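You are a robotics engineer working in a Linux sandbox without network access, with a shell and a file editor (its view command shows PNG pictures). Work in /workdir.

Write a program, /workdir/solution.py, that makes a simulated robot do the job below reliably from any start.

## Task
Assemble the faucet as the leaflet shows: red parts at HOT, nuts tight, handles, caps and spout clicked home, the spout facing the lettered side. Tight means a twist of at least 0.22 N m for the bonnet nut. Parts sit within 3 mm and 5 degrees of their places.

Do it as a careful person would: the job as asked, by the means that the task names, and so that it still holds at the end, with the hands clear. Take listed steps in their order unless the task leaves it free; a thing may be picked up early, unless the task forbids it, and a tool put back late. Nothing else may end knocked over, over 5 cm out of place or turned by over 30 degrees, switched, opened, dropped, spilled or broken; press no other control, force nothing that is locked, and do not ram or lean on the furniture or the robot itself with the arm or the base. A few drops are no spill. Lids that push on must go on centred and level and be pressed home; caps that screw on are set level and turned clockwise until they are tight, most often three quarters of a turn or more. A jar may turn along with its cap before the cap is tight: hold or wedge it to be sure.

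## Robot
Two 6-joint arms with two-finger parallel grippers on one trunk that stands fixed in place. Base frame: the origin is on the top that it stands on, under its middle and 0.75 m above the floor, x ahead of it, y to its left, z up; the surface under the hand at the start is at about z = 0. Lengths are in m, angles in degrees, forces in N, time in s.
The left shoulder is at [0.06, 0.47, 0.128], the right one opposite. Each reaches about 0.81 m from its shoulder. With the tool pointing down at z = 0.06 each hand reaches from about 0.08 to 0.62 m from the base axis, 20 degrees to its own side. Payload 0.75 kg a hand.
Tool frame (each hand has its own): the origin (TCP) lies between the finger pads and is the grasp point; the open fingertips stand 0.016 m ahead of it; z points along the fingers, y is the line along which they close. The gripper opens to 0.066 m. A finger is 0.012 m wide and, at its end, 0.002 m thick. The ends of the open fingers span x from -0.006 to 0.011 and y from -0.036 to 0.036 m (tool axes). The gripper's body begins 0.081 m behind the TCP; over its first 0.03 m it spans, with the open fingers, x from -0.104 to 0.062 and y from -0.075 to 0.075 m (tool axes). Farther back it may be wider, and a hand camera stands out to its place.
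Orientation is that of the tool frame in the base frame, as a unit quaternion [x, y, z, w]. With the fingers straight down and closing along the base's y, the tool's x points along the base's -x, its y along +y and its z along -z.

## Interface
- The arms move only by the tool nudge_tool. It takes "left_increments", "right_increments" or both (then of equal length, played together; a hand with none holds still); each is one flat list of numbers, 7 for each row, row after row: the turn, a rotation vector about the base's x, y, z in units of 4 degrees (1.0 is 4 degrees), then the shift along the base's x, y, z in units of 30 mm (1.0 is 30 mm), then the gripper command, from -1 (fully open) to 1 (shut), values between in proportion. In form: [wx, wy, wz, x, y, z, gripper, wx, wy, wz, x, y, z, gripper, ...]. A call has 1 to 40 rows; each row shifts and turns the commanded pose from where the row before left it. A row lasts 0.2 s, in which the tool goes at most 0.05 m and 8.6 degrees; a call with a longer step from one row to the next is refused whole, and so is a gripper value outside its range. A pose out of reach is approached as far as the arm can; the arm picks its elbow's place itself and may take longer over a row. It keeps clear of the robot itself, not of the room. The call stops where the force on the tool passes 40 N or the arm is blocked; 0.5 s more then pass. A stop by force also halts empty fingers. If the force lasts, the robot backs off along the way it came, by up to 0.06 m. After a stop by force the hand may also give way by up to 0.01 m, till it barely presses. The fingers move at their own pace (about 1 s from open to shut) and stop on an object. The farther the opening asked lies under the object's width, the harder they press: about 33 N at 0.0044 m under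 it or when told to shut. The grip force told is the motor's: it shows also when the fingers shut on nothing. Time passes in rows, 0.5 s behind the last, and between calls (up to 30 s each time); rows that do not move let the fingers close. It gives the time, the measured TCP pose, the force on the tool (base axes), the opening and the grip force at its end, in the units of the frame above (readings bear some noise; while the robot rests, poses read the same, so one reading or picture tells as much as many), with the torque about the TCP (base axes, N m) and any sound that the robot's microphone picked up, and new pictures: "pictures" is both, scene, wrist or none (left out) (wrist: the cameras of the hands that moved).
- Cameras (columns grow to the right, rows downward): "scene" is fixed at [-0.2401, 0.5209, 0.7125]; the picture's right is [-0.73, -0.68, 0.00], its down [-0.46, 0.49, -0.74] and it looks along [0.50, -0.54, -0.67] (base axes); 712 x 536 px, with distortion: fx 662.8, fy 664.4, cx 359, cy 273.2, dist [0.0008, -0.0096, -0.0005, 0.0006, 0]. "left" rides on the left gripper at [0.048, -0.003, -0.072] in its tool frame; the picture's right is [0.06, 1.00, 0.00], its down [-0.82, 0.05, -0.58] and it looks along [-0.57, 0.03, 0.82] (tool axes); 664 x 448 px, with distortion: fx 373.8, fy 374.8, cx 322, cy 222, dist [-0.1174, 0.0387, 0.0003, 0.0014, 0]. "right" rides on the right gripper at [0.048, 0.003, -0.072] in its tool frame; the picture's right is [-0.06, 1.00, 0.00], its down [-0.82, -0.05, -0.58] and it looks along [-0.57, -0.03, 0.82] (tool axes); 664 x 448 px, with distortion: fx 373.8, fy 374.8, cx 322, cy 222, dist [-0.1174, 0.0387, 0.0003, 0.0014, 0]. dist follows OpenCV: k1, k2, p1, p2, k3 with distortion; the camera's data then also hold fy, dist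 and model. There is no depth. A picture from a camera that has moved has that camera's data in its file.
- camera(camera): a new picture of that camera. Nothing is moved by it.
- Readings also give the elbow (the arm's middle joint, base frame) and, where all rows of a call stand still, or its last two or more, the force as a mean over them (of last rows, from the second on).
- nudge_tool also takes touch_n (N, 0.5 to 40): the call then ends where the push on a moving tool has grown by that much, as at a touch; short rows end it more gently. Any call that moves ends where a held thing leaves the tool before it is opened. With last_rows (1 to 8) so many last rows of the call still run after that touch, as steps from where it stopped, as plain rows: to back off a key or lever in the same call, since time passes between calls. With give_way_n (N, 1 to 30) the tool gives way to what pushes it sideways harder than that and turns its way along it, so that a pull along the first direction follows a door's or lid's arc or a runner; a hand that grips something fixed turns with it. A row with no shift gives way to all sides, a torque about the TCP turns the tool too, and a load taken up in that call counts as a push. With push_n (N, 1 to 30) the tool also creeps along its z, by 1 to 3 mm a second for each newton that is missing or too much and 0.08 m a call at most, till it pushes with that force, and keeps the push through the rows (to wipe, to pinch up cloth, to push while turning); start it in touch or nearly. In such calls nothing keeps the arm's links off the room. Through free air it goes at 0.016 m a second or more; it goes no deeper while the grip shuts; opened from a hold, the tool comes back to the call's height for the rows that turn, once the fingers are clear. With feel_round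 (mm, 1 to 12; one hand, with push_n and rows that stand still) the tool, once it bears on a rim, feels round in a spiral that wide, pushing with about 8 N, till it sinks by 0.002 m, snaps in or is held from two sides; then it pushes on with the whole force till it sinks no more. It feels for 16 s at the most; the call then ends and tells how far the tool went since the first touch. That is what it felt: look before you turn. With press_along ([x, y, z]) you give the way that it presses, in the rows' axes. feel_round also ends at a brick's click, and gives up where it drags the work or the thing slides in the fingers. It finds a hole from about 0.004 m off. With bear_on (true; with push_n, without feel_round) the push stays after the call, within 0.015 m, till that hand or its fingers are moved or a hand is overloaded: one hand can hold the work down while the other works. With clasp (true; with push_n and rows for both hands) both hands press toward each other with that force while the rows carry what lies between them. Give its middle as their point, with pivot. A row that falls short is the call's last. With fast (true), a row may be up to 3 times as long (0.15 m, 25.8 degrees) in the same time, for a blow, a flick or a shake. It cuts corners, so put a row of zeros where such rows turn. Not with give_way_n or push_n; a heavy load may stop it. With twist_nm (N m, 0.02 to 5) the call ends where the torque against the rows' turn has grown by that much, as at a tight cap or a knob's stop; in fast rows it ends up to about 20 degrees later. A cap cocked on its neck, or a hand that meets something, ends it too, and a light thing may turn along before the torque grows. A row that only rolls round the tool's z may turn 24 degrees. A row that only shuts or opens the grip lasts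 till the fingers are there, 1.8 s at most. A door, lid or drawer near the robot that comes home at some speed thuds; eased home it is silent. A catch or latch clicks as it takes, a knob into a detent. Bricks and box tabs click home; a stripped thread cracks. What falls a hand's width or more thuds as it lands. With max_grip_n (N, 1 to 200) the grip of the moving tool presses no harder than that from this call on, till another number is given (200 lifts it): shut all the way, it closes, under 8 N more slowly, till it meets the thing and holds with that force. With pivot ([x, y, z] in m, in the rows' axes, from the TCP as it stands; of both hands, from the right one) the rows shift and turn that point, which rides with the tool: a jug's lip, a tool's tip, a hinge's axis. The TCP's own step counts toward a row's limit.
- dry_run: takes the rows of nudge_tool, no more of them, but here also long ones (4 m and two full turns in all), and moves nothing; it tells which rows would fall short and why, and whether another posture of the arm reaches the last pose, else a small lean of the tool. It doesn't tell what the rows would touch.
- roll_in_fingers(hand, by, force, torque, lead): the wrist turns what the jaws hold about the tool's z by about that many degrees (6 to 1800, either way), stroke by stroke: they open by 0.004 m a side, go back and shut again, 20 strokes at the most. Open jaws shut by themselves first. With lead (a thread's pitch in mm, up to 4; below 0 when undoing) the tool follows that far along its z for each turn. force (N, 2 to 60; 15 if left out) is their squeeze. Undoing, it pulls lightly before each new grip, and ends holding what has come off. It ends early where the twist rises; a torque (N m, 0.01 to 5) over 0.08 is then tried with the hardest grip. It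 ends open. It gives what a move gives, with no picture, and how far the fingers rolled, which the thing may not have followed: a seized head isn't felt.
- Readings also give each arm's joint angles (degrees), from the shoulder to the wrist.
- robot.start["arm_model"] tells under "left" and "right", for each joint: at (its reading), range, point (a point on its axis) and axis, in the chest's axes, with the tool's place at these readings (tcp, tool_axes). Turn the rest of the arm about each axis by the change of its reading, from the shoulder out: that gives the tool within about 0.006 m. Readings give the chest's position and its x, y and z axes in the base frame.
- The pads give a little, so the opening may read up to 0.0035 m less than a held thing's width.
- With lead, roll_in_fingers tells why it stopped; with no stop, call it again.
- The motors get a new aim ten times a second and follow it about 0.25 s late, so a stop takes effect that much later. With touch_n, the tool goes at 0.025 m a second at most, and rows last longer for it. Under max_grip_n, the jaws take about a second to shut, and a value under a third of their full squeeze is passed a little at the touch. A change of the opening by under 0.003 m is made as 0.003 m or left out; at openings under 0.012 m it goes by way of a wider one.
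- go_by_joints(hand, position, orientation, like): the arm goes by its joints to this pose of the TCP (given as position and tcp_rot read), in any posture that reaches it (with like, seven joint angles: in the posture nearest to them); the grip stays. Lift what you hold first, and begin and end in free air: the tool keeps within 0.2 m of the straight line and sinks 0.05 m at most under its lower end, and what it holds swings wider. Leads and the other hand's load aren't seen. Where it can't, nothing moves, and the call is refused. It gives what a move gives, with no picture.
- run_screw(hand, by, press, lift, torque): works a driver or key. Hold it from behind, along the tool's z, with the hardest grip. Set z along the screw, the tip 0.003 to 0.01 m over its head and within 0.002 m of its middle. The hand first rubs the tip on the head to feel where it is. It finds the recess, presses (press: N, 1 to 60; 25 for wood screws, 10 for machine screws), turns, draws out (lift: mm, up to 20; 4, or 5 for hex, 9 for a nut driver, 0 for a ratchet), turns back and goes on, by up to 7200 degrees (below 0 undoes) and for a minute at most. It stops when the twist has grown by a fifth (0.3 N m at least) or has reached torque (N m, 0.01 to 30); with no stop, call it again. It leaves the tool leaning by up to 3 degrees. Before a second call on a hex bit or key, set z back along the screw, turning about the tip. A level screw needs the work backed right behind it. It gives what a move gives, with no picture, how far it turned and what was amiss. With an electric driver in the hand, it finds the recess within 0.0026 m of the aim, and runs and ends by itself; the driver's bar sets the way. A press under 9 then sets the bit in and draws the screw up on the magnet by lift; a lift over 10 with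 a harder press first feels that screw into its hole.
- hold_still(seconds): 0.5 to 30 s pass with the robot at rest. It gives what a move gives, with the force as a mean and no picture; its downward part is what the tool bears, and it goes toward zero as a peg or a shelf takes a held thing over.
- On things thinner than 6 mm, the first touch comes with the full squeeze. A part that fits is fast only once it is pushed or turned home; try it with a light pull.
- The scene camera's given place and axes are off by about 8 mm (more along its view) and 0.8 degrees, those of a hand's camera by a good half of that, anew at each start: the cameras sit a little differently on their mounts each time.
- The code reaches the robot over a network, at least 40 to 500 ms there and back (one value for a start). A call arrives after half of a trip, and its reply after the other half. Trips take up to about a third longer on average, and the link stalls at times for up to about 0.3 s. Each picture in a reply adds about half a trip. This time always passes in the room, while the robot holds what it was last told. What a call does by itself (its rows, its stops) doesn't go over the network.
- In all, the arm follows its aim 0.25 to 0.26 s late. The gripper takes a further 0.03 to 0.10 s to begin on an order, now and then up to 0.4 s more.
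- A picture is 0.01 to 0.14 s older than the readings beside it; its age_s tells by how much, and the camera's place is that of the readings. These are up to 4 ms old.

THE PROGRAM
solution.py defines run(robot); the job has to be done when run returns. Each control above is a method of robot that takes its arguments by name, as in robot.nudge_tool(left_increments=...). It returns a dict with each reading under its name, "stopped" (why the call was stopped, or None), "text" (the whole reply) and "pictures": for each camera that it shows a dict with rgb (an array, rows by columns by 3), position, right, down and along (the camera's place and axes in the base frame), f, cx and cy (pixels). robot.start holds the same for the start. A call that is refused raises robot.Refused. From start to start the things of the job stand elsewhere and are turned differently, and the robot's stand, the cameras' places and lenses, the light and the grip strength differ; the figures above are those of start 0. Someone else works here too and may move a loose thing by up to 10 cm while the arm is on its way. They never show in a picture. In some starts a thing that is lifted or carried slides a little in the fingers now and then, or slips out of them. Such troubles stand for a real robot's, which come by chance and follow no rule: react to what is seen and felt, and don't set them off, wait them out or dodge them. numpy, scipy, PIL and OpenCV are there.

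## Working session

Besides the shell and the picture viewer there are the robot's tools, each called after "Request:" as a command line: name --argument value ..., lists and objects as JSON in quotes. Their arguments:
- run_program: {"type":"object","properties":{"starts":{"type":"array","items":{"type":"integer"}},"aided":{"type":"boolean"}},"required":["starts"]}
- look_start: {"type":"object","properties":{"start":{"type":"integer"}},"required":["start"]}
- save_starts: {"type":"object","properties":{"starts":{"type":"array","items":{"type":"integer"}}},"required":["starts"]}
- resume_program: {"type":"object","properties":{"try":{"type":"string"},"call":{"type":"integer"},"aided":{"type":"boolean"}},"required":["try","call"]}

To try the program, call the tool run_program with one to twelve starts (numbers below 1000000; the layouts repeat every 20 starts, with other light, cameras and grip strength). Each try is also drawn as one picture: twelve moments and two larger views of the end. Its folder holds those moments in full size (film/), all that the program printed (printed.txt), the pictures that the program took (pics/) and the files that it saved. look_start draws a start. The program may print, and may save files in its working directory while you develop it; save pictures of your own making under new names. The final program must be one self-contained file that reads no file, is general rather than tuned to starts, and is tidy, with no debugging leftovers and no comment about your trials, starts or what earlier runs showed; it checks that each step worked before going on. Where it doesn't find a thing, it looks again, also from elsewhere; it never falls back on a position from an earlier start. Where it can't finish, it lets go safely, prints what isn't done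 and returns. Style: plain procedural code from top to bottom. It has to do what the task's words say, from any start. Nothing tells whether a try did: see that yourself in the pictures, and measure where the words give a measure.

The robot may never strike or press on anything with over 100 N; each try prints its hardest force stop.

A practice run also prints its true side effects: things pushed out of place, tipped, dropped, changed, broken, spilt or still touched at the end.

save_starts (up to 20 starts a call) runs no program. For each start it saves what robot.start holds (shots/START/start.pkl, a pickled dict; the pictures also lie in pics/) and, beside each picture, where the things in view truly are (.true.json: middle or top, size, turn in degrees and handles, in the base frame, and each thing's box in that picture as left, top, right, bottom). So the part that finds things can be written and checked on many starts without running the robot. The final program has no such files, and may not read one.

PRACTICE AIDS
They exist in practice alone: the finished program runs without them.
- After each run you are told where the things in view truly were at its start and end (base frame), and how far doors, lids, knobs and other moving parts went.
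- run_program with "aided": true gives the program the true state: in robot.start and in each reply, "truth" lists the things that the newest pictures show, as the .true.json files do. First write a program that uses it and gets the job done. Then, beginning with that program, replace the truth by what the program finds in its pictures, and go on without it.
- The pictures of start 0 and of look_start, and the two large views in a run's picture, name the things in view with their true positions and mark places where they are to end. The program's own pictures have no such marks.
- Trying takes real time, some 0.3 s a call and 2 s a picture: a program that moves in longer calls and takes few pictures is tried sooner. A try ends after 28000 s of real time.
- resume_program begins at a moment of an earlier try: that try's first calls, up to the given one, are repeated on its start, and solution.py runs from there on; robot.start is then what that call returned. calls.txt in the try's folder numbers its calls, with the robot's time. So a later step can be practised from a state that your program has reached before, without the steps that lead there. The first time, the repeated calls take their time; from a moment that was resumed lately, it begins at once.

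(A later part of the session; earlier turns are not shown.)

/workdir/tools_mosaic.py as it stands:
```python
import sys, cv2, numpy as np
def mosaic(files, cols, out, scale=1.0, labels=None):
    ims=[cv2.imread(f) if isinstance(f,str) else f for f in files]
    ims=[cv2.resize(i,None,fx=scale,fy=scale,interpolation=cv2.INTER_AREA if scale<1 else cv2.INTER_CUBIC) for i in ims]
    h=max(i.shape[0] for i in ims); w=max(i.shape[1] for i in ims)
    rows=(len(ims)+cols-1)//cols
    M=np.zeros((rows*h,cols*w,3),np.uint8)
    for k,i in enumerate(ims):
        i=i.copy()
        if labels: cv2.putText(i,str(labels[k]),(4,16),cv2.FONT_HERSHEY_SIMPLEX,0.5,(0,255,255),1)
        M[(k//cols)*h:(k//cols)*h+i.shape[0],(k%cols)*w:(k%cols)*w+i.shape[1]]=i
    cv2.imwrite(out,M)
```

```bash
cd /workdir && cut -c1-330 runs/042_start206/dev.txt | sed -n 8,80p
```

```text
[66 t161] shut [ 1.17 -0.68  1.3  -0.34 -0.07  0.42] F[0.  1.9 7.2] M[ 0.03 -0.09 -0.01] w19.8 g30.8
[68 t163] held 0.54 firm [ 0.67 -0.05 -0.15 -0.2  -0.01  0.37] [33, 21, -10, 22, 20] F[ 0.4 -0.2 -2.6] M[ 0.03 -0.02  0.07] w19.8 g31.2 TRUTH d[-2.  -0.7  2.2] tilt 0 vs 3
[69 t165]    >> nudge_tool stopped in row 6 (right hand): the held thing left the tool; the commanded pose is now the None
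[69 t165] TROUBLE the handle slipped out of the fingers check_grip < send < play < travel < set_down < carry
[71 t169] changes [[328.0, -280.0, 18.0]]
[77 t179] examine [ 328. -280.   18.] []
[83 t192] examine [ 357. -219.    0.] [('handle', np.float64(0.36), np.float64(0.29), array([ 421., -221.,   32.]), 92, 'TRUTH d[-97.3 -56.1 -10.1] tilt 152'), ('handle', np.float64(0.29), np.float64(0.25), array([ 466., -241.,   19.]), 46, 'TRUTH d[-115.4  -74.3    1.9] tilt 0'), ('handle', np.float64(0.28), np.float64(0.3), ar
[116 t291] examine [323.  12.  84.] []
[122 t305] examine [561. 524.  19.] [('handle', np.float64(0.41), np.float64(0.31), array([566., 527.,  20.]), 149, 'TRUTH d[-242.8 -803.4    2.1] tilt 152')]
[129 t320] examine [ 247. -405.   29.] [('handle', np.float64(0.23), np.float64(0.17), array([ 224., -386.,   29.]), 91, 'TRUTH d[126.7  70.9  -7.6] tilt 0')]
[135 t335] examine [324. -86.  82.] []
[142 t353] examine [323.  44.  72.] [('handle', np.float64(0.28), np.float64(0.22), array([339.,  36.,  80.]), 41, 'TRUTH d[ -15.8 -313.3  -57.6] tilt 152')]
[178 t454] examine [562. 524.  23.] [('handle', np.float64(0.36), np.float64(0.36), array([565., 526.,  28.]), 87, 'TRUTH d[-242.  -803.2   -6.1] tilt 152')]
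[184 t468] examine [559. 589.  19.] [('handle', np.float64(0.17), np.float64(0.31), array([584., 580.,  19.]), 154, 'TRUTH d[-260.2 -857.2    2.7] tilt 152')]
[191 t484] examine [ 449. -201.   15.] [('handle', np.float64(0.28), np.float64(0.3), array([ 454., -204.,   13.]), 3, 'TRUTH d[-130.8  -72.5    8.9] tilt 152')]
[197 t499] examine [276. -67.  69.] [('handle', np.float64(0.49), np.float64(0.42), array([280., -72.,  66.]), 92, 'TRUTH d[  43.2 -204.6  -44.2] tilt 152')]
[197 t499] after search missing [('handle', None)]
[230 t594] examine [323.   4.  86.] []
[236 t615] examine [ 11. 353.  20.] []
[243 t629] examine [285. -89.  58.] [('handle', np.float64(0.51), np.float64(0.41), array([280., -75.,  66.]), 88, 'TRUTH d[  43.4 -202.3  -43.8] tilt 152')]
[243 t629] after search missing []
[243 t629] TOPPLE handle right 9.7 100 [159. -91.  24.]
[247 t640] refit handle 0.33 0.25 [-19.9    5.42  -5.1   28.07  -8.06 176.73] tilt 106 TRUTH d[  37.8 -208.   -34.6] tilt 152
[247 t640] TROUBLE a place is out of the right arm's reach glide < close_on < take < carry < topple < attempt
[247 t640] TOPPLE handle right 2.6 100 [179. -49.  24.]
[251 t653] refit handle 0.39 0.29 [ -7.68  -1.36   1.97  35.24 -27.93  -2.73] tilt 77 TRUTH d[  45.3 -206.2  -43. ] tilt 152
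[251 t653] TROUBLE a place is out of the right arm's reach glide < close_on < take < carry < topple < attempt
[251 t653] TROUBLE no topple carry < topple < attempt
[251 t653] R 100 no topple
[251 t653] TROUBLE no hand can take the handle as it lies next_move < fetch < bring < attempt
[253 t661] changes [[328.0, -280.0, 18.0]]
[259 t671] examine [ 328. -280.   18.] []
[265 t683] examine [278. -71.   0.] [('handle', np.float64(0.44), np.float64(0.36), array([314.,  16.,  86.]), 91, 'TRUTH d[   9.8 -292.8  -64.4] tilt 152'), ('handle', np.float64(0.28), np.float64(0.2), array([ 254., -168.,   17.]), 40, 'TRUTH d[  69.3 -109.     4.6] tilt 152'), ('handle', np.float64(0.22), np.float64(0.2), arr
[298 t783] examine [323.  10.  83.] []
[304 t796] examine [281. 141.  58.] [('handle', np.float64(0.45), np.float64(0.39), array([281., 132.,  61.]), 90, 'TRUTH d[  42.3 -408.8  -39.5] tilt 152')]
[310 t812] examine [563. 524.  15.] [('handle', np.float64(0.42), np.float64(0.32), array([566., 527.,  20.]), 148, 'TRUTH d[-242.6 -803.4    2.2] tilt 152')]
[346 t916] examine [562. 524.  21.] [('handle', np.float64(0.43), np.float64(0.34), array([567., 526.,  19.]), 151, 'TRUTH d[-243.1 -802.7    2.5] tilt 152')]
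[352 t929] examine [559. 589.  19.] [('handle', np.float64(0.17), np.float64(0.31), array([582., 580.,  23.]), 154, 'TRUTH d[-258.2 -856.7   -1.3] tilt 152')]
[358 t947] examine [314.  24.  76.] []
[364 t960] examine [268. 138.  70.] [('handle', np.float64(0.37), np.float64(0.36), array([278., 143.,  66.]), 89, 'TRUTH d[  45.9 -419.4  -43.8] tilt 152')]
[364 t960] after search missing [('handle', None)]
[396 t1051] examine [323.   9.  83.] []
[403 t1065] examine [283. -84.  56.] [('handle', np.float64(0.42), np.float64(0.36), array([280., -79.,  60.]), 25, 'TRUTH d[  43.6 -197.6  -38.3] tilt 152')]
[409 t1082] examine [ 496. -221.   31.] []
[416 t1097] examine [563. 524.  17.] [('handle', np.float64(0.34), np.float64(0.33), array([561., 527.,  33.]), 92, 'TRUTH d[-237.7 -804.3  -10.7] tilt 152')]
[452 t1201] examine [564. 525.  19.] [('handle', np.float64(0.34), np.float64(0.35), array([565., 526.,  28.]), 88, 'TRUTH d[-241.8 -803.3   -5.6] tilt 152')]
[459 t1221] examine [ 648. -198.   24.] [('handle', np.float64(0.22), np.float64(0.15), array([ 611., -206.,   33.]), 83, 'TRUTH d[-260.5 -109.4  -11.6] tilt 0')]
[465 t1234] examine [277. -69.  68.] [('handle', np.float64(0.49), np.float64(0.41), array([280., -72.,  65.]), 90, 'TRUTH d[  43.2 -204.8  -42.5] tilt 152')]
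[471 t1252] examine [ 449. -200.   16.] [('handle', np.float64(0.27), np.float64(0.26), array([ 461., -204.,   14.]), 180, 'TRUTH d[-137.4  -73.1    7.7] tilt 152')]
[478 t1270] examine [563. 585.  19.] [('handle', np.float64(0.19), np.float64(0.32), array([583., 577.,  26.]), 30, 'TRUTH d[-259.5 -854.    -3.9] tilt 152')]
[478 t1270] after search missing [('handle', None)]
[509 t1358] examine [287. -85.  62.] [('handle', np.float64(0.55), np.float64(0.43), array([280., -75.,  68.]), 86, 'TRUTH d[  43.4 -201.7  -45.6] tilt 152')]
[509 t1358] after search missing []
[509 t1358] PLAN handle hot right 32.9 tilt 39 at [293. -75.  67.] to [156.  72.   0.]
[514 t1385] refit handle 0.24 0.07 [ 1.6   6.4  -1.18  1.92  2.48 -3.  ] tilt 83 TRUTH d[  41.8 -208.7  -45. ] tilt 152
[514 t1385] TROUBLE the handle is not where it was refit < approach < fetch < bring < attempt
[516 t1396] changes [[328.0, -280.0, 18.0]]
[522 t1406] examine [ 328. -280.   18.] []
[528 t1418] examine [280. -75.   0.] [('handle', np.float64(0.46), np.float64(0.32), array([319.,  21.,  75.]), 180, 'TRUTH d[   4.6 -298.1  -52.8] tilt 152'), ('handle', np.float64(0.36), np.float64(0.33), array([283., -81.,  66.]), 91, 'TRUTH d[  40.4 -195.4  -44.4] tilt 152'), ('handle', np.float64(0.23), np.float64(0.21), ar
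[561 t1519] examine [322.  16.  83.] []
[567 t1533] examine [562. 524.  19.] [('handle', np.float64(0.44), np.float64(0.34), array([566., 527.,  19.]), 150, 'TRUTH d[-242.9 -803.5    2.7] tilt 152')]
[574 t1550] examine [311. -94.  77.] []
[580 t1562] examine [299. -77.  57.] [('handle', np.float64(0.33), np.float64(0.37), array([277., -82.,  68.]), 90, 'TRUTH d[  46.8 -195.   -46.2] tilt 152')]
[616 t1666] examine [ 450. -197.   20.] [('handle', np.float64(0.27), np.float64(0.27), array([ 452., -203.,   16.]), 180, 'TRUTH d[-128.9  -73.5    5.7] tilt 152')]
[623 t1684] examine [563. 525.  19.] [('handle', np.float64(0.36), np.float64(0.34), array([561., 528.,  33.]), 91, 'TRUTH d[-237.8 -804.4  -10.6] tilt 152')]
[629 t1697] examine [560. 590.  18.] [('handle', np.float64(0.18), np.float64(0.31), array([583., 580.,  20.]), 155, 'TRUTH d[-259.4 -857.     1.7] tilt 152')]
[636 t1714] examine [345. -73.  61.] []
[642 t1730] examine [ 649. -198.   25.] [('handle', np.float64(0.21), np.float64(0.14), array([ 610., -205.,   32.]), 83, 'TRUTH d[-259.5 -110.   -11.4] tilt 0')]
[642 t1730] after search missing [('handle', None)]
[651 t1748] Traceback (most recent call last):
  File "/workdir/devrun.py", line 116, in guarded
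    try: f(*a)
         ~^^^^
```

```bash
cd /workdir && cut -c1-330 runs/042_start201/dev.txt | sed -n 14,70p; sed -n 80,334p src/60_find.py
```

```text
[86 t205] examine [ 144. -104.   18.] [('sleeve', np.float64(0.95), np.float64(0.73), array([149., -99.,  21.]), 90, 'TRUTH d[ 0.2 -0.5 -0.5] tilt 90')]
[86 t205] TOPPLE sleeve right 16.4 140 [145. 105.  31.]
[90 t215] refit sleeve 0.62 0.56 [-0.08  0.49  0.53  0.95  0.84 -1.43] tilt 92 TRUTH d[ 0.5 -0.8 -0.7] tilt 90
[93 t219] at grasp [-0.15  0.41  0.22  0.09  0.1  -0.09] F[0.6 0.3 0.4] M[-0.12  0.03  0.01] w60.8 g0.0
[94 t220] shut [-0.31  0.14 -0.32  0.04  0.12 -0.03] F[ 0.4 -1.3  5.2] M[ 0.03 -0.03 -0.02] w40.6 g32.6
[96 t222] held 0.68 firm [ 0.6   0.02  0.1   0.01  1.63 -0.48] [50, 36, 37, 2, 10] F[ 0.1 -1.3 -2.5] M[ 0.06 -0.04 -0.04] w40.6 g32.7 TRUTH d[ 0.4  0.1 -0.5] tilt 90 vs 90
[99 t230]    >> nudge_tool stopped in row 8 (right hand): the force on the tool changed by as much as was asked; the  None
[99 t230] down [ 0.01 -0.04  1.33 -0.17  0.77 -0.33] F[-0.2  1.1  3.2] M[ 0.16  0.02 -0.12] w40.6 g33.0
[102 t233] R 180 None
[104 t241] changes [[148.0, 80.0, 18.0]]
[110 t255] examine [148.  80.  18.] [('sleeve', np.float64(0.7), np.float64(0.5), array([157.,  88.,  13.]), 168, 'TRUTH d[ 0.4  1.6 -0.8] tilt 180')]
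[110 t255] PLAN sleeve middle right 33.9 tilt 37 at [158.  90.  25.] to [150.  88.  21.]
[115 t271] refit sleeve 0.33 0.41 [  0.15   1.24  -1.87  35.8   18.99 173.39] tilt 164 TRUTH d[ 2.2 -1.3  0.9] tilt 180
[115 t271] TROUBLE the sleeve is not where it was refit < approach < fetch < bring < attempt
[117 t277] changes [[148.0, 80.0, 18.0]]
[123 t291] examine [148.  80.  18.] [('sleeve', np.float64(0.57), np.float64(0.57), array([159.,  88.,  13.]), 170, 'TRUTH d[-1.2  1.4 -0.5] tilt 180')]
[123 t291] PLAN sleeve middle right 34.8 tilt 36 at [157.  89.  24.] to [150.  88.  21.]
[128 t308] refit sleeve 0.33 0.46 [-0.12 -0.27  0.07 12.64  1.33 24.54] tilt 171 TRUTH d[-0.8 -1.5 -0.6] tilt 180
[128 t308] TROUBLE the sleeve is not where it was refit < approach < fetch < bring < attempt
[130 t314] changes [[148.0, 80.0, 18.0]]
[136 t328] examine [148.  80.  18.] [('sleeve', np.float64(0.36), np.float64(0.51), array([158.,  89.,  12.]), 180, 'TRUTH d[-0.2  0.3  0. ] tilt 180')]
[142 t342] examine [159.  88.   0.] [('sleeve', np.float64(0.37), np.float64(0.59), array([158.,  89.,  12.]), 180, 'TRUTH d[-0.4  0.2 -0.2] tilt 180')]
[174 t412] examine [157.  91.  26.] [('sleeve', np.float64(0.66), np.float64(0.51), array([157.,  89.,  26.]), 10, 'TRUTH d[  0.8   0.8 -13.8] tilt 180')]
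[174 t412] after search missing []
[174 t412] PLAN sleeve middle left 9.6 tilt 23 at [158.  87.  14.] to None
[178 t424] refit sleeve 0.38 0.14 [ -0.45   0.09   2.19  -8.43  -2.79 -53.78] tilt 19 TRUTH d[ -0.8  -1.6 -15.5] tilt 180
[178 t424] TROUBLE the sleeve is not where it was refit < approach < fetch < bring < attempt
[180 t433] changes [[148.0, 80.0, 18.0]]
[186 t447] examine [148.  80.  18.] [('sleeve', np.float64(0.37), np.float64(0.52), array([157.,  87.,  13.]), 167, 'TRUTH d[ 0.3  1.9 -0.8] tilt 180')]
[192 t461] examine [157.  89.   0.] [('sleeve', np.float64(0.36), np.float64(0.58), array([158.,  89.,  12.]), 180, 'TRUTH d[-0.3  0.4 -0.1] tilt 180'), ('sleeve', np.float64(0.25), np.float64(0.3), array([36., 19., 23.]), 37, 'TRUTH d[121.6  70.1 -10.5] tilt 180')]
[224 t533] examine [218. 313.  28.] [('sleeve', np.float64(0.37), np.float64(0.3), array([234., 332.,  16.]), 95, 'TRUTH d[ -77.1 -242.2   -3.8] tilt 180')]
[231 t546] examine [ 221. -440.   25.] [('sleeve', np.float64(0.31), np.float64(0.28), array([ 224., -449.,   19.]), 97, 'TRUTH d[-66.6 538.3  -6.7] tilt 180')]
[238 t564] examine [157.  91.  25.] [('sleeve', np.float64(0.35), np.float64(0.55), array([159.,  88.,  12.]), 172, 'TRUTH d[-1.2  1.1 -0.1] tilt 180')]
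[245 t579] examine [314. -90.  77.] []
[252 t595] examine [576. 368.  25.] []
[287 t668] examine [ 230. -432.   26.] [('sleeve', np.float64(0.25), np.float64(0.25), array([ 224., -447.,   22.]), 83, 'TRUTH d[-66.4 536.1 -10.4] tilt 180')]
[294 t685] examine [157.  90.  25.] [('sleeve', np.float64(0.38), np.float64(0.59), array([158.,  87.,  13.]), 168, 'TRUTH d[-0.3  2.1 -1.3] tilt 180')]
[300 t698] examine [651. 206.  27.] [('sleeve', np.float64(0.09), np.float64(0.11), array([615., 180.,  23.]), 180, 'TRUTH d[-457.6  -90.9  -11.5] tilt 180')]
[307 t714] examine [300. -50.  81.] []
[307 t714] after search missing [('sleeve', None)]
[340 t787] examine [157.  91.  25.] [('sleeve', np.float64(0.74), np.float64(0.57), array([158.,  89.,  12.]), 180, 'TRUTH d[-0.3  0.6  0.2] tilt 180')]
[340 t787] after search missing []
[340 t787] PLAN sleeve middle left 35.9 tilt 40 at [158.  89.  24.] to [150. 172.  21.]
[345 t813] refit sleeve 0.45 0.6 [ 0.27  0.73  1.02 -0.   -0.    4.77] tilt 180 TRUTH d[-0.6 -0.1 -0.9] tilt 180
[350 t818] at grasp [-0.06 -0.29  0.24 -0.05 -0.09 -0.01] F[-1.4  1.9  0.9] M[ 0.03  0.06 -0.05] w60.2 g0.1
[351 t820] shut [ 0.04 -1.15  0.18 -0.18 -0.46 -0.24] F[-2.1  3.2  3.1] M[-0.06 -0.02  0.  ] w40.6 g32.4
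[353 t822] held 0.45 firm [ 0.31 -0.16  0.01 -0.2  -0.36  0.22] [14, 8, 3, 8, 6] F[-0.1  0.  -2.6] M[-0.08 -0.1   0.03] w40.6 g32.8 TRUTH d[ 0.1  0.1 -0.9] tilt 180 vs 180
[355 t829] held 0.48 firm [ 0.08 -0.11  0.29 -0.02 -0.35  0.06] [16, 3, 1, 2, 9] F[ 1.7 -2.2 -1.7] M[-0.02  0.06 -0.07] w40.6 g32.8 TRUTH d[ 0.9 -1.1  0.8] tilt 94 vs 95
[359 t834]    >> nudge_tool stopped in row 6 (left hand): the force on the tool changed by as much as was asked; the c None
[359 t834] down [-0.12  0.49  0.34  0.35  0.67  0.52] F[ 0.8 -1.6  2.9] M[-0.16 -0.02  0.08] w40.6 g32.5
[362 t838] PLAN sleeve middle left 19.8 tilt 38 at [150. 172.  21.] to [ 150. -100.    0.]
[366 t850] refit sleeve 0.64 0.6 [-10.76   2.77  -0.85   2.14  -2.11  -2.36] tilt 92 TRUTH d[0.  0.4 0.8] tilt 90
[366 t850] PLAN sleeve middle left 23.6 tilt 35 at [139. 175.  21.] to [ 150. -100.    0.]
[370 t862] refit sleeve 0.76 0.69 [-0.14  0.02 -0.05 -0.5  -0.58 -0.22] tilt 92 TRUTH d[0.2 0.4 0.8] tilt 90
[373 t866] at grasp [-0.2   0.35  0.16  0.29  0.01 -0.06] F[ 0.1 -1.3 -0.3] M[-0.01  0.04 -0.04] w60.8 g0.2
[374 t868] shut [-0.35  0.63 -0.54  0.24 -0.03 -0.07] F[ 1.  -3.7  3.4] M[ 0.08 -0.01  0.03] w40.6 g32.5
[376 t870] held 0.83 firm [ 0.23  0.14  0.91  0.02 -0.65  0.31] [51, 39, 39, 39, 5] F[ 0.  -0.5 -1.4] M[-0.05 -0.02  0.01] w40.6 g32.7 TRUTH d[0.8 0.1 0.7] tilt 90 vs 91
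                      np.minimum(b - around[..., 2] - 6, (b - a) / (view.lab[..., 0] + 16) * 60 - 25) / 10])
    return cv2.GaussianBlur(np.clip(maps, 0, 1).astype(np.float32), (0, 0), 2.0)


def sight_gap(view, point, solids):
    """How near the line of sight to a point comes to the solids."""
    return gaps(solids, np.c_[np.linspace(point, view.camera[:3, 3], 40)[3:], np.zeros(37)]).min()


def open_views(views, point, solids):
    """The views in which a point shows with nothing large in front of it, the nearest first."""
    views = [view for view in views
             if in_sight(view, project(view, point + square_grid(0.008, 0.016))).all() and sight_gap(view, point, solids) > 0]
    views.sort(key=lambda view: np.linalg.norm(view.camera[:3, 3] - point))
    return [view for view in views if view.hand == views[0].hand][:4]


def table_points():
    """A grid of points at which a part's middle may be, on the table or on the body."""
    x, y = np.mgrid[0.02:0.66:0.004, -0.68:0.68:0.004]
    across, along, _ = np.abs(apply(inverse(S.body), np.dstack([x, y, 0 * x]))).transpose(2, 0, 1)
    return np.dstack([x, y, 0.018 + ((across < BLOCK[0]) & (along < BLOCK[1])) * np.where(across < 0.03, PLATE, BLOCK[2])])


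def peaks(level, points, blur):
    """The points of the grid at which a level has its peaks, the highest first."""
    level = 0.98 * cv2.GaussianBlur(level, (0, 0), blur) + 0.02 * cv2.GaussianBlur(level, (0, 0), 4 * blur)
    tops = (level == cv2.dilate(level, np.ones((11, 11)))) & (level > 0.12)
    return list(points[tops][np.argsort(-level[tops])][:30])


def odd_places(views):
    """Places that stand out in the views, each with its colour and the views that show it, the strongest first."""
    points, solids = table_points(), obstacles(without=[part for part in S.parts if part.boss is None])
    total, count = np.zeros(points.shape), np.zeros(points.shape[:2])
    for view in views:
        pixels = project(view, points)
        distance = np.linalg.norm(points - view.camera[:3, 3], axis=2)
        ahead = (points - view.camera[:3, 3]) @ view.camera[:3, 2] > 0.6 * distance
        weight = in_sight(view, pixels) * ahead * (0.35 / np.maximum(distance, 0.3)) ** 4
        view.odd = oddness(view)
        total += sample(view.odd, pixels)[..., :3] * weight[..., None]
        count += weight
    free = gaps(solids, np.c_[points.reshape(-1, 3), np.zeros(count.size)]).reshape(count.shape) > 0.004
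    free &= np.hypot(points[..., 0] - S.arm["left"].points[1, 0], np.abs(points[..., 1]) - S.arm["left"].points[1, 1]) < 0.68
    places = [(colour, point, open_views(views, point, solids))
              for k, (colour, blur) in enumerate((("red", 1.2), ("blue", 1.2), (None, 3.0)))
              for point in peaks(total[..., k] / (count + 0.2) * free, points, blur)]
    return [place for place in places if place[2]]


def changed_places():
    """Places at which the fixed camera sees a change since the present step began, the plainest first."""
    view, points = scene_view(), table_points()
    change = np.clip((np.linalg.norm(view.lab - S.before.lab, axis=2) - 5) / 12, 0, 1)
    pixels, arms = project(view, points), np.array(arm_solids("left") + arm_solids("right"))
    shot("change", SimpleNamespace(lab=np.dstack([change * 70 + 0.3 * view.lab[..., 0], view.lab[..., 1:]])))  #dev
    return [point for point in peaks(sample(change, pixels) * in_sight(view, pixels), points, 1.5) if sight_gap(view, point, arms) > 0.02]


def hull_points(kind, T):
    return np.concatenate([apply(T @ piece.pose, [[r * c, r * s, z] for r, z in piece.rz for c, s in COMPASS])
                           for piece in S.shapes[kind]])


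def lowest(kind, T):
    return hull_points(kind, T)[:, 2].min()


def board_gap(points):
    """Level distance of points from the nearest board, below zero over one."""
    return gaps(S.boards * ([1] * 14 + [99, 1]), np.c_[points, np.zeros(len(points))])


def grounded(part):
    """The part's pose, with a small gap to the table or a board put down to the camera."""
    points = hull_points(part.kind, part.pose)
    gap = (points[:, 2] - 2 * BOARD[2] * (board_gap(points) < -0.002)).min()
    return shifted(part.pose, -gap * UP) if gap < 0.009 else part.pose


def attitudes(kind, upright):
    """The ways in which a part may rest: upright, or else leaning, lying and upside down."""
    rolls = [spin(UP, yaw) for yaw in (range(15, 91, 15 if upright else 30) if kind == "handle" else [0])]
    tilts = [(0, 1)] if upright else [(20, 8), (40, 12), (90, 18), (TOPPLED, 12) if kind == "handle" else (160, 8), (180, 1)]
    return [spin(UP, yaw) @ spin([0, 1, 0], tilt) @ roll
            for tilt, count in tilts for yaw in np.arange(count) * 360 / count for roll in rolls]


def middle(part):
    return apply(part.pose, MIDDLE[part.kind] * MM * UP)


def overlap(view, part):
    """How much the part's place stands out and how plain its surroundings are, from 0 to 1."""
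    edges = part_edges(part.kind, part.colour, apply(inverse(part.pose), view.camera[:3, 3]))
    if part.colour:
        edges = edges[(edges[:, 9:] == TINT[part.colour]).all(1)]
    hull = [cv2.convexHull(np.clip(project(view, apply(part.pose, edges[:, :3])), -2000, 2000).astype(np.int32))]
    inside = cv2.fillPoly(np.zeros_like(view.covered), hull, 1)
    around = cv2.polylines(inside.copy(), hull, True, 1, 30) - inside
    odd, free = view.odd[..., ("red", "blue", None).index(part.colour)], view.covered == 0
    inner, outer = ((odd * mask)[free].sum() / (mask[free].sum() + 1.0) for mask in (inside, around))
    return np.sqrt(inner) * (1 - outer)


def resting(kind, point, upright):
    """Poses in which a part rests on the table with its middle over the point."""
    poses = [pose(point - R[:, 2] * MIDDLE[kind] * MM, R) for R in attitudes(kind, upright)]
    return [shifted(T, (point[2] - 0.014 - lowest(kind, T)) * UP) for T in poses]


def best_fit(kind, colour, poses, views, reaches):
    """The best of the fits from these poses; standing level and the right way up count as more likely."""
    fits = []
    for T in poses:
        part = new_part(kind, T, colour)
        part.share = fit_part(part, views, reaches, [0.01, 0.01, 0.004, 0.25, 0.25, 0.25])
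        fits.append(part)
        axis = part.pose[:3, 2]
        if abs(axis[2]) > 0.75 and kind != "spout":
            centre, R = middle(part), swing(axis, np.sign(axis[2]) * UP) @ part.pose[:3, :3]
            level = new_part(kind, pose(centre - R[:, 2] * MIDDLE[kind] * MM, R), colour)
            level.share = fit_part(level, views, reaches[-3:], [0.01, 0.01, 0.004, 1e-3, 1e-3, 0.25])
            level.evidence += (0.35 if kind == "cap" and axis[2] < 0 else 0.12) * abs(level.evidence)
            fits.append(level)
        if abs(part.pose[2, 1]) > 0.93 and kind == "spout":
            R = swing(part.pose[:3, :3] @ (FLAT * [1, np.sign(part.pose[2, 1]), 1]), UP) @ part.pose[:3, :3]
            flat = pose(apply(part.pose, BALANCE) - R @ BALANCE, R)
            level = new_part(kind, shifted(flat, (BOARD[2] - lowest(kind, flat)) * UP))
            level.share = fit_part(level, views, reaches, [0.01, 0.01, 0.003, 0.015, 0.015, 0.25], BALANCE)
            level.evidence += 0.2 * abs(level.evidence)
            fits.append(level)
    return max(fits, key=lambda part: part.evidence * (0.7 if part.pose[2, 2] < -0.5 and kind == "sleeve" else 1))


def leading(ranked, count):
    """Of the ranked poses, the best few of each sort: upright, lying and upside down."""
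    return [T for sort in (1, 0, -1) for T in [T for _, T in ranked if round(T[2, 2]) == sort][:count]]


def polished(part, views, reaches):
    """The best fit that is found by tilting this one about its middle, and by turning it over."""
    for _ in range(3):
        flips = [pose(middle(part), spin(part.pose[:3, 0], flip)) @ pose(-middle(part)) @ part.pose for flip in (0, 180)]
        poses = [twist(np.r_[middle(part), tilt]) @ pose(-middle(part)) @ T for T in flips for tilt in cubic_grid(0.3, 0.3)]
        ranked = scan(views, lambda eye: part_edges(part.kind, part.colour, eye)[::2], poses, cubic_grid(0.006, 0.003), 5)
        other = best_fit(part.kind, part.colour, leading(ranked, 4), views, reaches)
        if other.evidence < part.evidence + 0.1 * abs(part.evidence) + 2:
            break
        part = other
    return part


def try_part(kind, colour, poses, views, reach):
    """The best fit of this kind of part within reach of any of the poses, with its score."""
    ranked = scan(views, lambda eye: part_edges(kind, colour, eye)[::2], poses, square_grid(reach, 0.003), 2)
    starts = leading(ranked, 4 if kind == "spout" else 2) + [T for _, T in ranked if abs(T[2, 2]) > 0.99][:2 * (len(poses) > 12)]
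    part = best_fit(kind, colour, starts, views, (6, 4, 3, 3, 2))
    part.score = part.share * min(part.tried / 70, 1) * np.mean([overlap(view, part) for view in views]) / USUAL[kind]
    part.score *= 0.7 ** sum(other.kind == kind and np.linalg.norm(middle(other) - middle(part)) < 0.02
                             and angle(other.pose[:3, 2], part.pose[:3, 2]) < 35 for other in S.phantoms)
    return part


def likelihood(part):
    """A fit's score, lowered where a part would seldom be found that way."""
    astray = board_gap([middle(part)])[0] > 0.03
    return part.score * (0.85 if astray else 1) * (0.85 if part.pose[2, 2] < 0.9 else 1)


def taken(point):
    """Whether a known part is at this point."""
    return any(gaps(np.array(part_solids(part)), np.array([[*point, 0.0]]))[0] < 0.006 for part in S.parts)


def missing():
    """Kind and colour of each part whose place is not known."""
    kit = list(KIT)
    for part in S.parts:
        kit.remove((part.kind, part.colour))
    return kit


def fits_at(places, ways):
    """Fits of the missing parts to the places, upright or not as the ways say, the likeliest first."""
    fits = []
    for colour, point, seen in [place for place in places if not taken(place[1])]:
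        for kind in sorted({kind for kind, own in missing() if own == colour} - {"spout"}):
            poses = [T for upright in ways for T in resting(kind, point, upright)]
            fits.append(try_part(kind, colour, poses, seen, 0.027 if kind == "bell" else 0.015))
    return sorted(fits, key=likelihood, reverse=True)


def standing_spout(views):
    """The fit of the spout in its holder, if it is missing and these views show that place."""
    views = [view for view in views if view.hand == "right" and in_sight(view, project(view, S.holder[:3, 3] + 0.04 * UP))]
    poses = [S.holder @ pose(0.009 * UP, spin(UP, yaw) @ spin([0, 1, 0], 2)) for yaw in range(0, 360, 6)]
    return [try_part("spout", None, poses, views[-8:], 0.003)] if views and ("spout", None) in missing() else []


def rocked(spout):
    """Poses of a lying spout tilted every way about its middle: at the same height, and touching the table."""
    centre = apply(spout.pose, BALANCE)
    poses = [twist(np.r_[centre, tilt]) @ pose(-centre) @ spout.pose for tilt in square_grid(0.39, 0.13)]
    return poses + [shifted(T, (0.005 - lowest("spout", T)) * UP) for T in poses]


def fallen_spout(views, point):
    """The fit of a spout that lies with its brass shank near the point: first the shank is placed, then the stem, then the arc."""
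    points = np.array([square_grid(0.036, 0.003) + [*point[:2], z] for z in np.arange(0.01, 0.09, 0.005)])
    level = sum(sample(cv2.GaussianBlur(view.odd[..., 3], (0, 0), 5), project(view, points)) for view in views)
    shanks = points[np.arange(len(points)), level.argmax(1)][level.max(1) >= 0.8 * level.max()]
    stem = np.concatenate([line_edge((0, y, 0.035), (0, y, 0.135), 16, (0, np.sign(y), 0), ANY) for y in (-0.008, 0.008)])
    poses = [pose([0, 0, 0], spin(UP, yaw) @ spin([0, 1, 0], tilt)) @ pose(-0.01 * UP) for yaw in range(0, 360, 3) for tilt in range(62, 119, 7)]
    stems = scan(views, lambda eye: stem, poses, np.concatenate([shanks + step for step in square_grid(0.004, 0.004)]), 3)
    other = next(T for _, T in stems if angle(T[:3, 2], stems[0][1][:3, 2]) > 25)
    poses = [T @ pose([0, 0, 0], spin(UP, roll)) for T in (stems[0][1], other) for roll in range(0, 360, 10)]
    part = try_part("spout", None, poses, views, 0.009)
    for reach in (0.012, 0.009, 0.006):
        if 0.3 < part.score < 0.85:
            part = max(part, try_part("spout", None, rocked(part), views, reach), key=lambda fit: fit.evidence)
    return part


def spout_fits(views):
    """Fits of the spout, if it is missing: in its holder, and wherever unexplained brass shows."""
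    points, fits = table_points(), standing_spout(views)
    explained = [rod(mouth - 0.02 * UP, mouth + 0.01 * UP, 0.02) for mouth in apply(S.body, list(BOSS.values()))]
    explained += S.scenery[1:] + [one for part in S.parts for one in part_solids(part)]
    for view in views if ("spout", None) in missing() else []:
        pixels = project(view, points)
        for point in peaks(sample(view.odd, pixels)[..., 3] * in_sight(view, pixels), points, 1.5)[:3]:
            if sight_gap(view, point, np.array(explained)) > 0.004:
                seen = sorted(views, key=lambda other: (other.hand != view.hand, np.linalg.norm(other.camera[:3, 3] - point)))
                fits.append(fallen_spout(seen[:3], point))
                explained += part_solids(fits[-1])[:2]
    return fits


def adopt(fits, least):
    """Add the fits that score well enough to the known parts."""
    for part in sorted(fits, key=likelihood, reverse=True):
        if part.score > least and (part.kind, part.colour) in missing() and not taken(middle(part)):
            S.parts.append(part)


def find_parts(views):
    """Find the parts as they are laid out: first the coloured ones, then those that stand, then the rest."""
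    places, fits = odd_places(views), standing_spout(views)
    for colours, ways, least in ((("red", "blue"), (True, False), 0.6), ((None,), (True,), 0.65), ((None,), (False,), 0.55)):
        fits += fits_at([place for place in places if place[0] in colours and not taken(place[1])][:20], ways)
        adopt(fits, least)
```

```bash
cd /workdir && cat m.sh; ls runs/042_start201/shots | sed -n 1,40p | tr '\n' ' '; ./m.sh 3 0.9 042_start201:0115 042_start201:0128 042_start201:0345
```

```text
#!/bin/bash
# ./m.sh cols scale run:file ...
python3 - "$@" <<'PY'
import sys,glob
sys.path.insert(0,'/workdir')
from tools_mosaic import mosaic
fs=[];lb=[]
for a in sys.argv[3:]:
    r,p=a.split(':'); g=sorted(glob.glob(f'/workdir/runs/{r}/{p}' if '/' in p or p.endswith('png') else f'/workdir/runs/{r}/shots/{p}*')); fs+=g; lb+=[r[4:]+' '+x.split('/')[-1][:16] for x in g]
mosaic(fs,int(sys.argv[1]),'/workdir/tmp/a.png',float(sys.argv[2]),lb)
PY
0061_000_refit.jpg 0061_001_refit.jpg 0070_002_held.jpg 0080_003_change.jpg 0086_004_examine.jpg 0086_005_examine.jpg 0086_006_examine.jpg 0090_007_refit.jpg 0090_008_refit.jpg 0096_009_held.jpg 0104_010_change.jpg 0110_011_examine.jpg 0110_012_examine.jpg 0110_013_examine.jpg 0115_014_refit.jpg 0115_015_refit.jpg 0117_016_change.jpg 0123_017_examine.jpg 0123_018_examine.jpg 0123_019_examine.jpg 0128_020_refit.jpg 0128_021_refit.jpg 0130_022_change.jpg 0136_023_examine.jpg 0136_024_examine.jpg 0136_025_examine.jpg 0142_026_examine.jpg 0142_027_examine.jpg 0142_028_examine.jpg 0174_029_examine.jpg 0174_030_examine.jpg 0174_031_examine.jpg 0178_032_refit.jpg 0178_033_refit.jpg 0180_034_change.jpg 0186_035_examine.jpg 0186_036_examine.jpg 0186_037_examine.jpg 0192_038_examine.jpg 0192_039_examine.jpg 
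```

View /workdir/tmp/a.png

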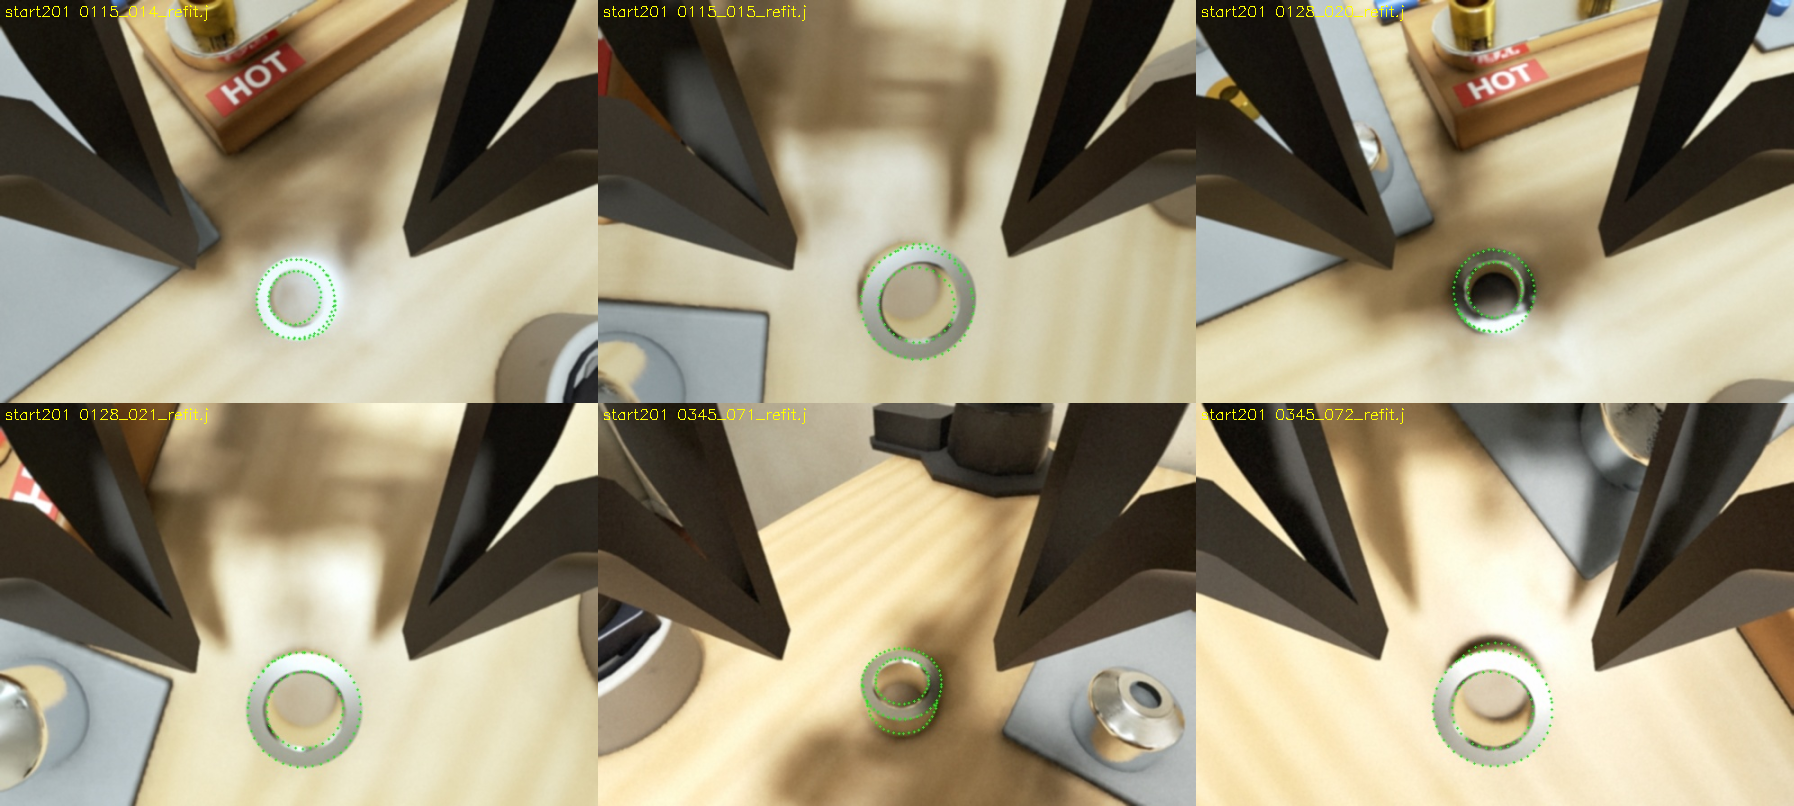

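```bash
cd /workdir && ls runs/042_start206/ runs/042_start206/rec | tr '\n' ' ' | cut -c1-900; sed -n 30,60p offline.py; ./m.sh 3 0.9 042_start206:0077 042_start206:0071
```

```text
runs/042_start206/: calls.txt ck_tr247.pkl ck_tr251.pkl ck_tr514.pkl ck_tr69.pkl dev.txt film film.png log.pkl pics printed.txt rec shots solution.py  runs/042_start206/rec: 0000.pkl 0003.pkl 0005.pkl 0007.pkl 0009.pkl 0011.pkl 0013.pkl 0015.pkl 0017.pkl 0019.pkl 0021.pkl 0023.pkl 0025.pkl 0027.pkl 0029.pkl 0032.pkl 0034.pkl 0036.pkl 0038.pkl 0040.pkl 0042.pkl 0045.pkl 0047.pkl 0049.pkl 0051.pkl 0053.pkl 0055.pkl 0057.pkl 0059.pkl 0061.pkl 0068.pkl 0071.pkl 0073.pkl 0075.pkl 0077.pkl 0079.pkl 0081.pkl 0083.pkl 0086.pkl 0088.pkl 0090.pkl 0092.pkl 0094.pkl 0096.pkl 0099.pkl 0101.pkl 0103.pkl 0105.pkl 0107.pkl 0109.pkl 0112.pkl 0114.pkl 0116.pkl 0118.pkl 0120.pkl 0122.pkl 0125.pkl 0127.pkl 0129.pkl 0131.pkl 0133.pkl 0135.pkl 0138.pkl 0140.pkl 0142.pkl 0144.pkl 0146.pkl 0148.pkl 0150.pkl 0152.pkl 0154.pkl 0156.pkl 0159.pkl 0161.pkl 0163.pkl 0165.pkl 0167.pkl 0169.pkl 0171.pkl 0174.pkl 0176.p
    S.body=d['body']
    v=viewof(d,h); v.n=d['n']; v.tag=d['tag']; return v
def crop(v,c,size,out=260,pts=(),gamma=.8):
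    px=project(v,c); dist=np.linalg.norm(c-v.camera[:3,3]); r=max(8,int(size/dist*374/2))
    return cv2.resize(show(v,pts,out/(2*r),(px[0],px[1],r),gamma=gamma),(out,out))
def outline_px(v,p):
    e=part_edges(p.kind,p.colour,apply(inverse(p.pose),v.camera[:3,3])); return project(v,apply(p.pose,e[:,:3]))
def side(v,p,x=(-32,32),z=(-6,60),k=7,gamma=.8):
    """rectified side view on the plane through the axis, mm grid"""
    ax=p.pose[:3,2]; u=unit(np.cross(ax,v.camera[:3,3]-p.pose[:3,3]))
    X,Z=np.meshgrid(np.arange(x[0],x[1],1/k),np.arange(z[1],z[0],-1/k))
    px=project(v,p.pose[:3,3]+(X[...,None]*u+Z[...,None]*ax)*MM); g=px.astype(np.float32)
    im=cv2.remap(v.rgb[...,::-1].copy(),g[...,0],g[...,1],cv2.INTER_CUBIC); im=(255*(im/255.)**gamma).astype(np.uint8)
    for a in range(-200,201,5):
        for b in range(-200,301,5): cv2.circle(im,(int((a-x[0])*k),int((z[1]-b)*k)),2 if a%10==0 and b%10==0 else 1,(0,255,0) if a and b else (0,0,255),-1)
    return im
from devrun import gauge
def load(run):
    R=loadrun(run); D=[d for d in R if d['tag']=='survey']; V=[view(d) for d in D]
    T={}
    for d in R:
        for t in d.get('truth') or []:
            if 'centre' in t: T[(t['name'],tuple(np.round(t['centre'],2)))]=t
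    return V,list(T.values())
def recal(run,extra=True):
    R=loadrun(run); seen=set(); V=[]
    for d in R[1:]:
        h=[k for k in d['pictures'] if k!='scene'][0]; v=viewof(d,h); v.n=d['n']
        if d['tag']=='survey': V.append(v); continue
        if h not in seen: calibrate_fingers(v); seen.add(h)
        else: calibrate_body(v)
```

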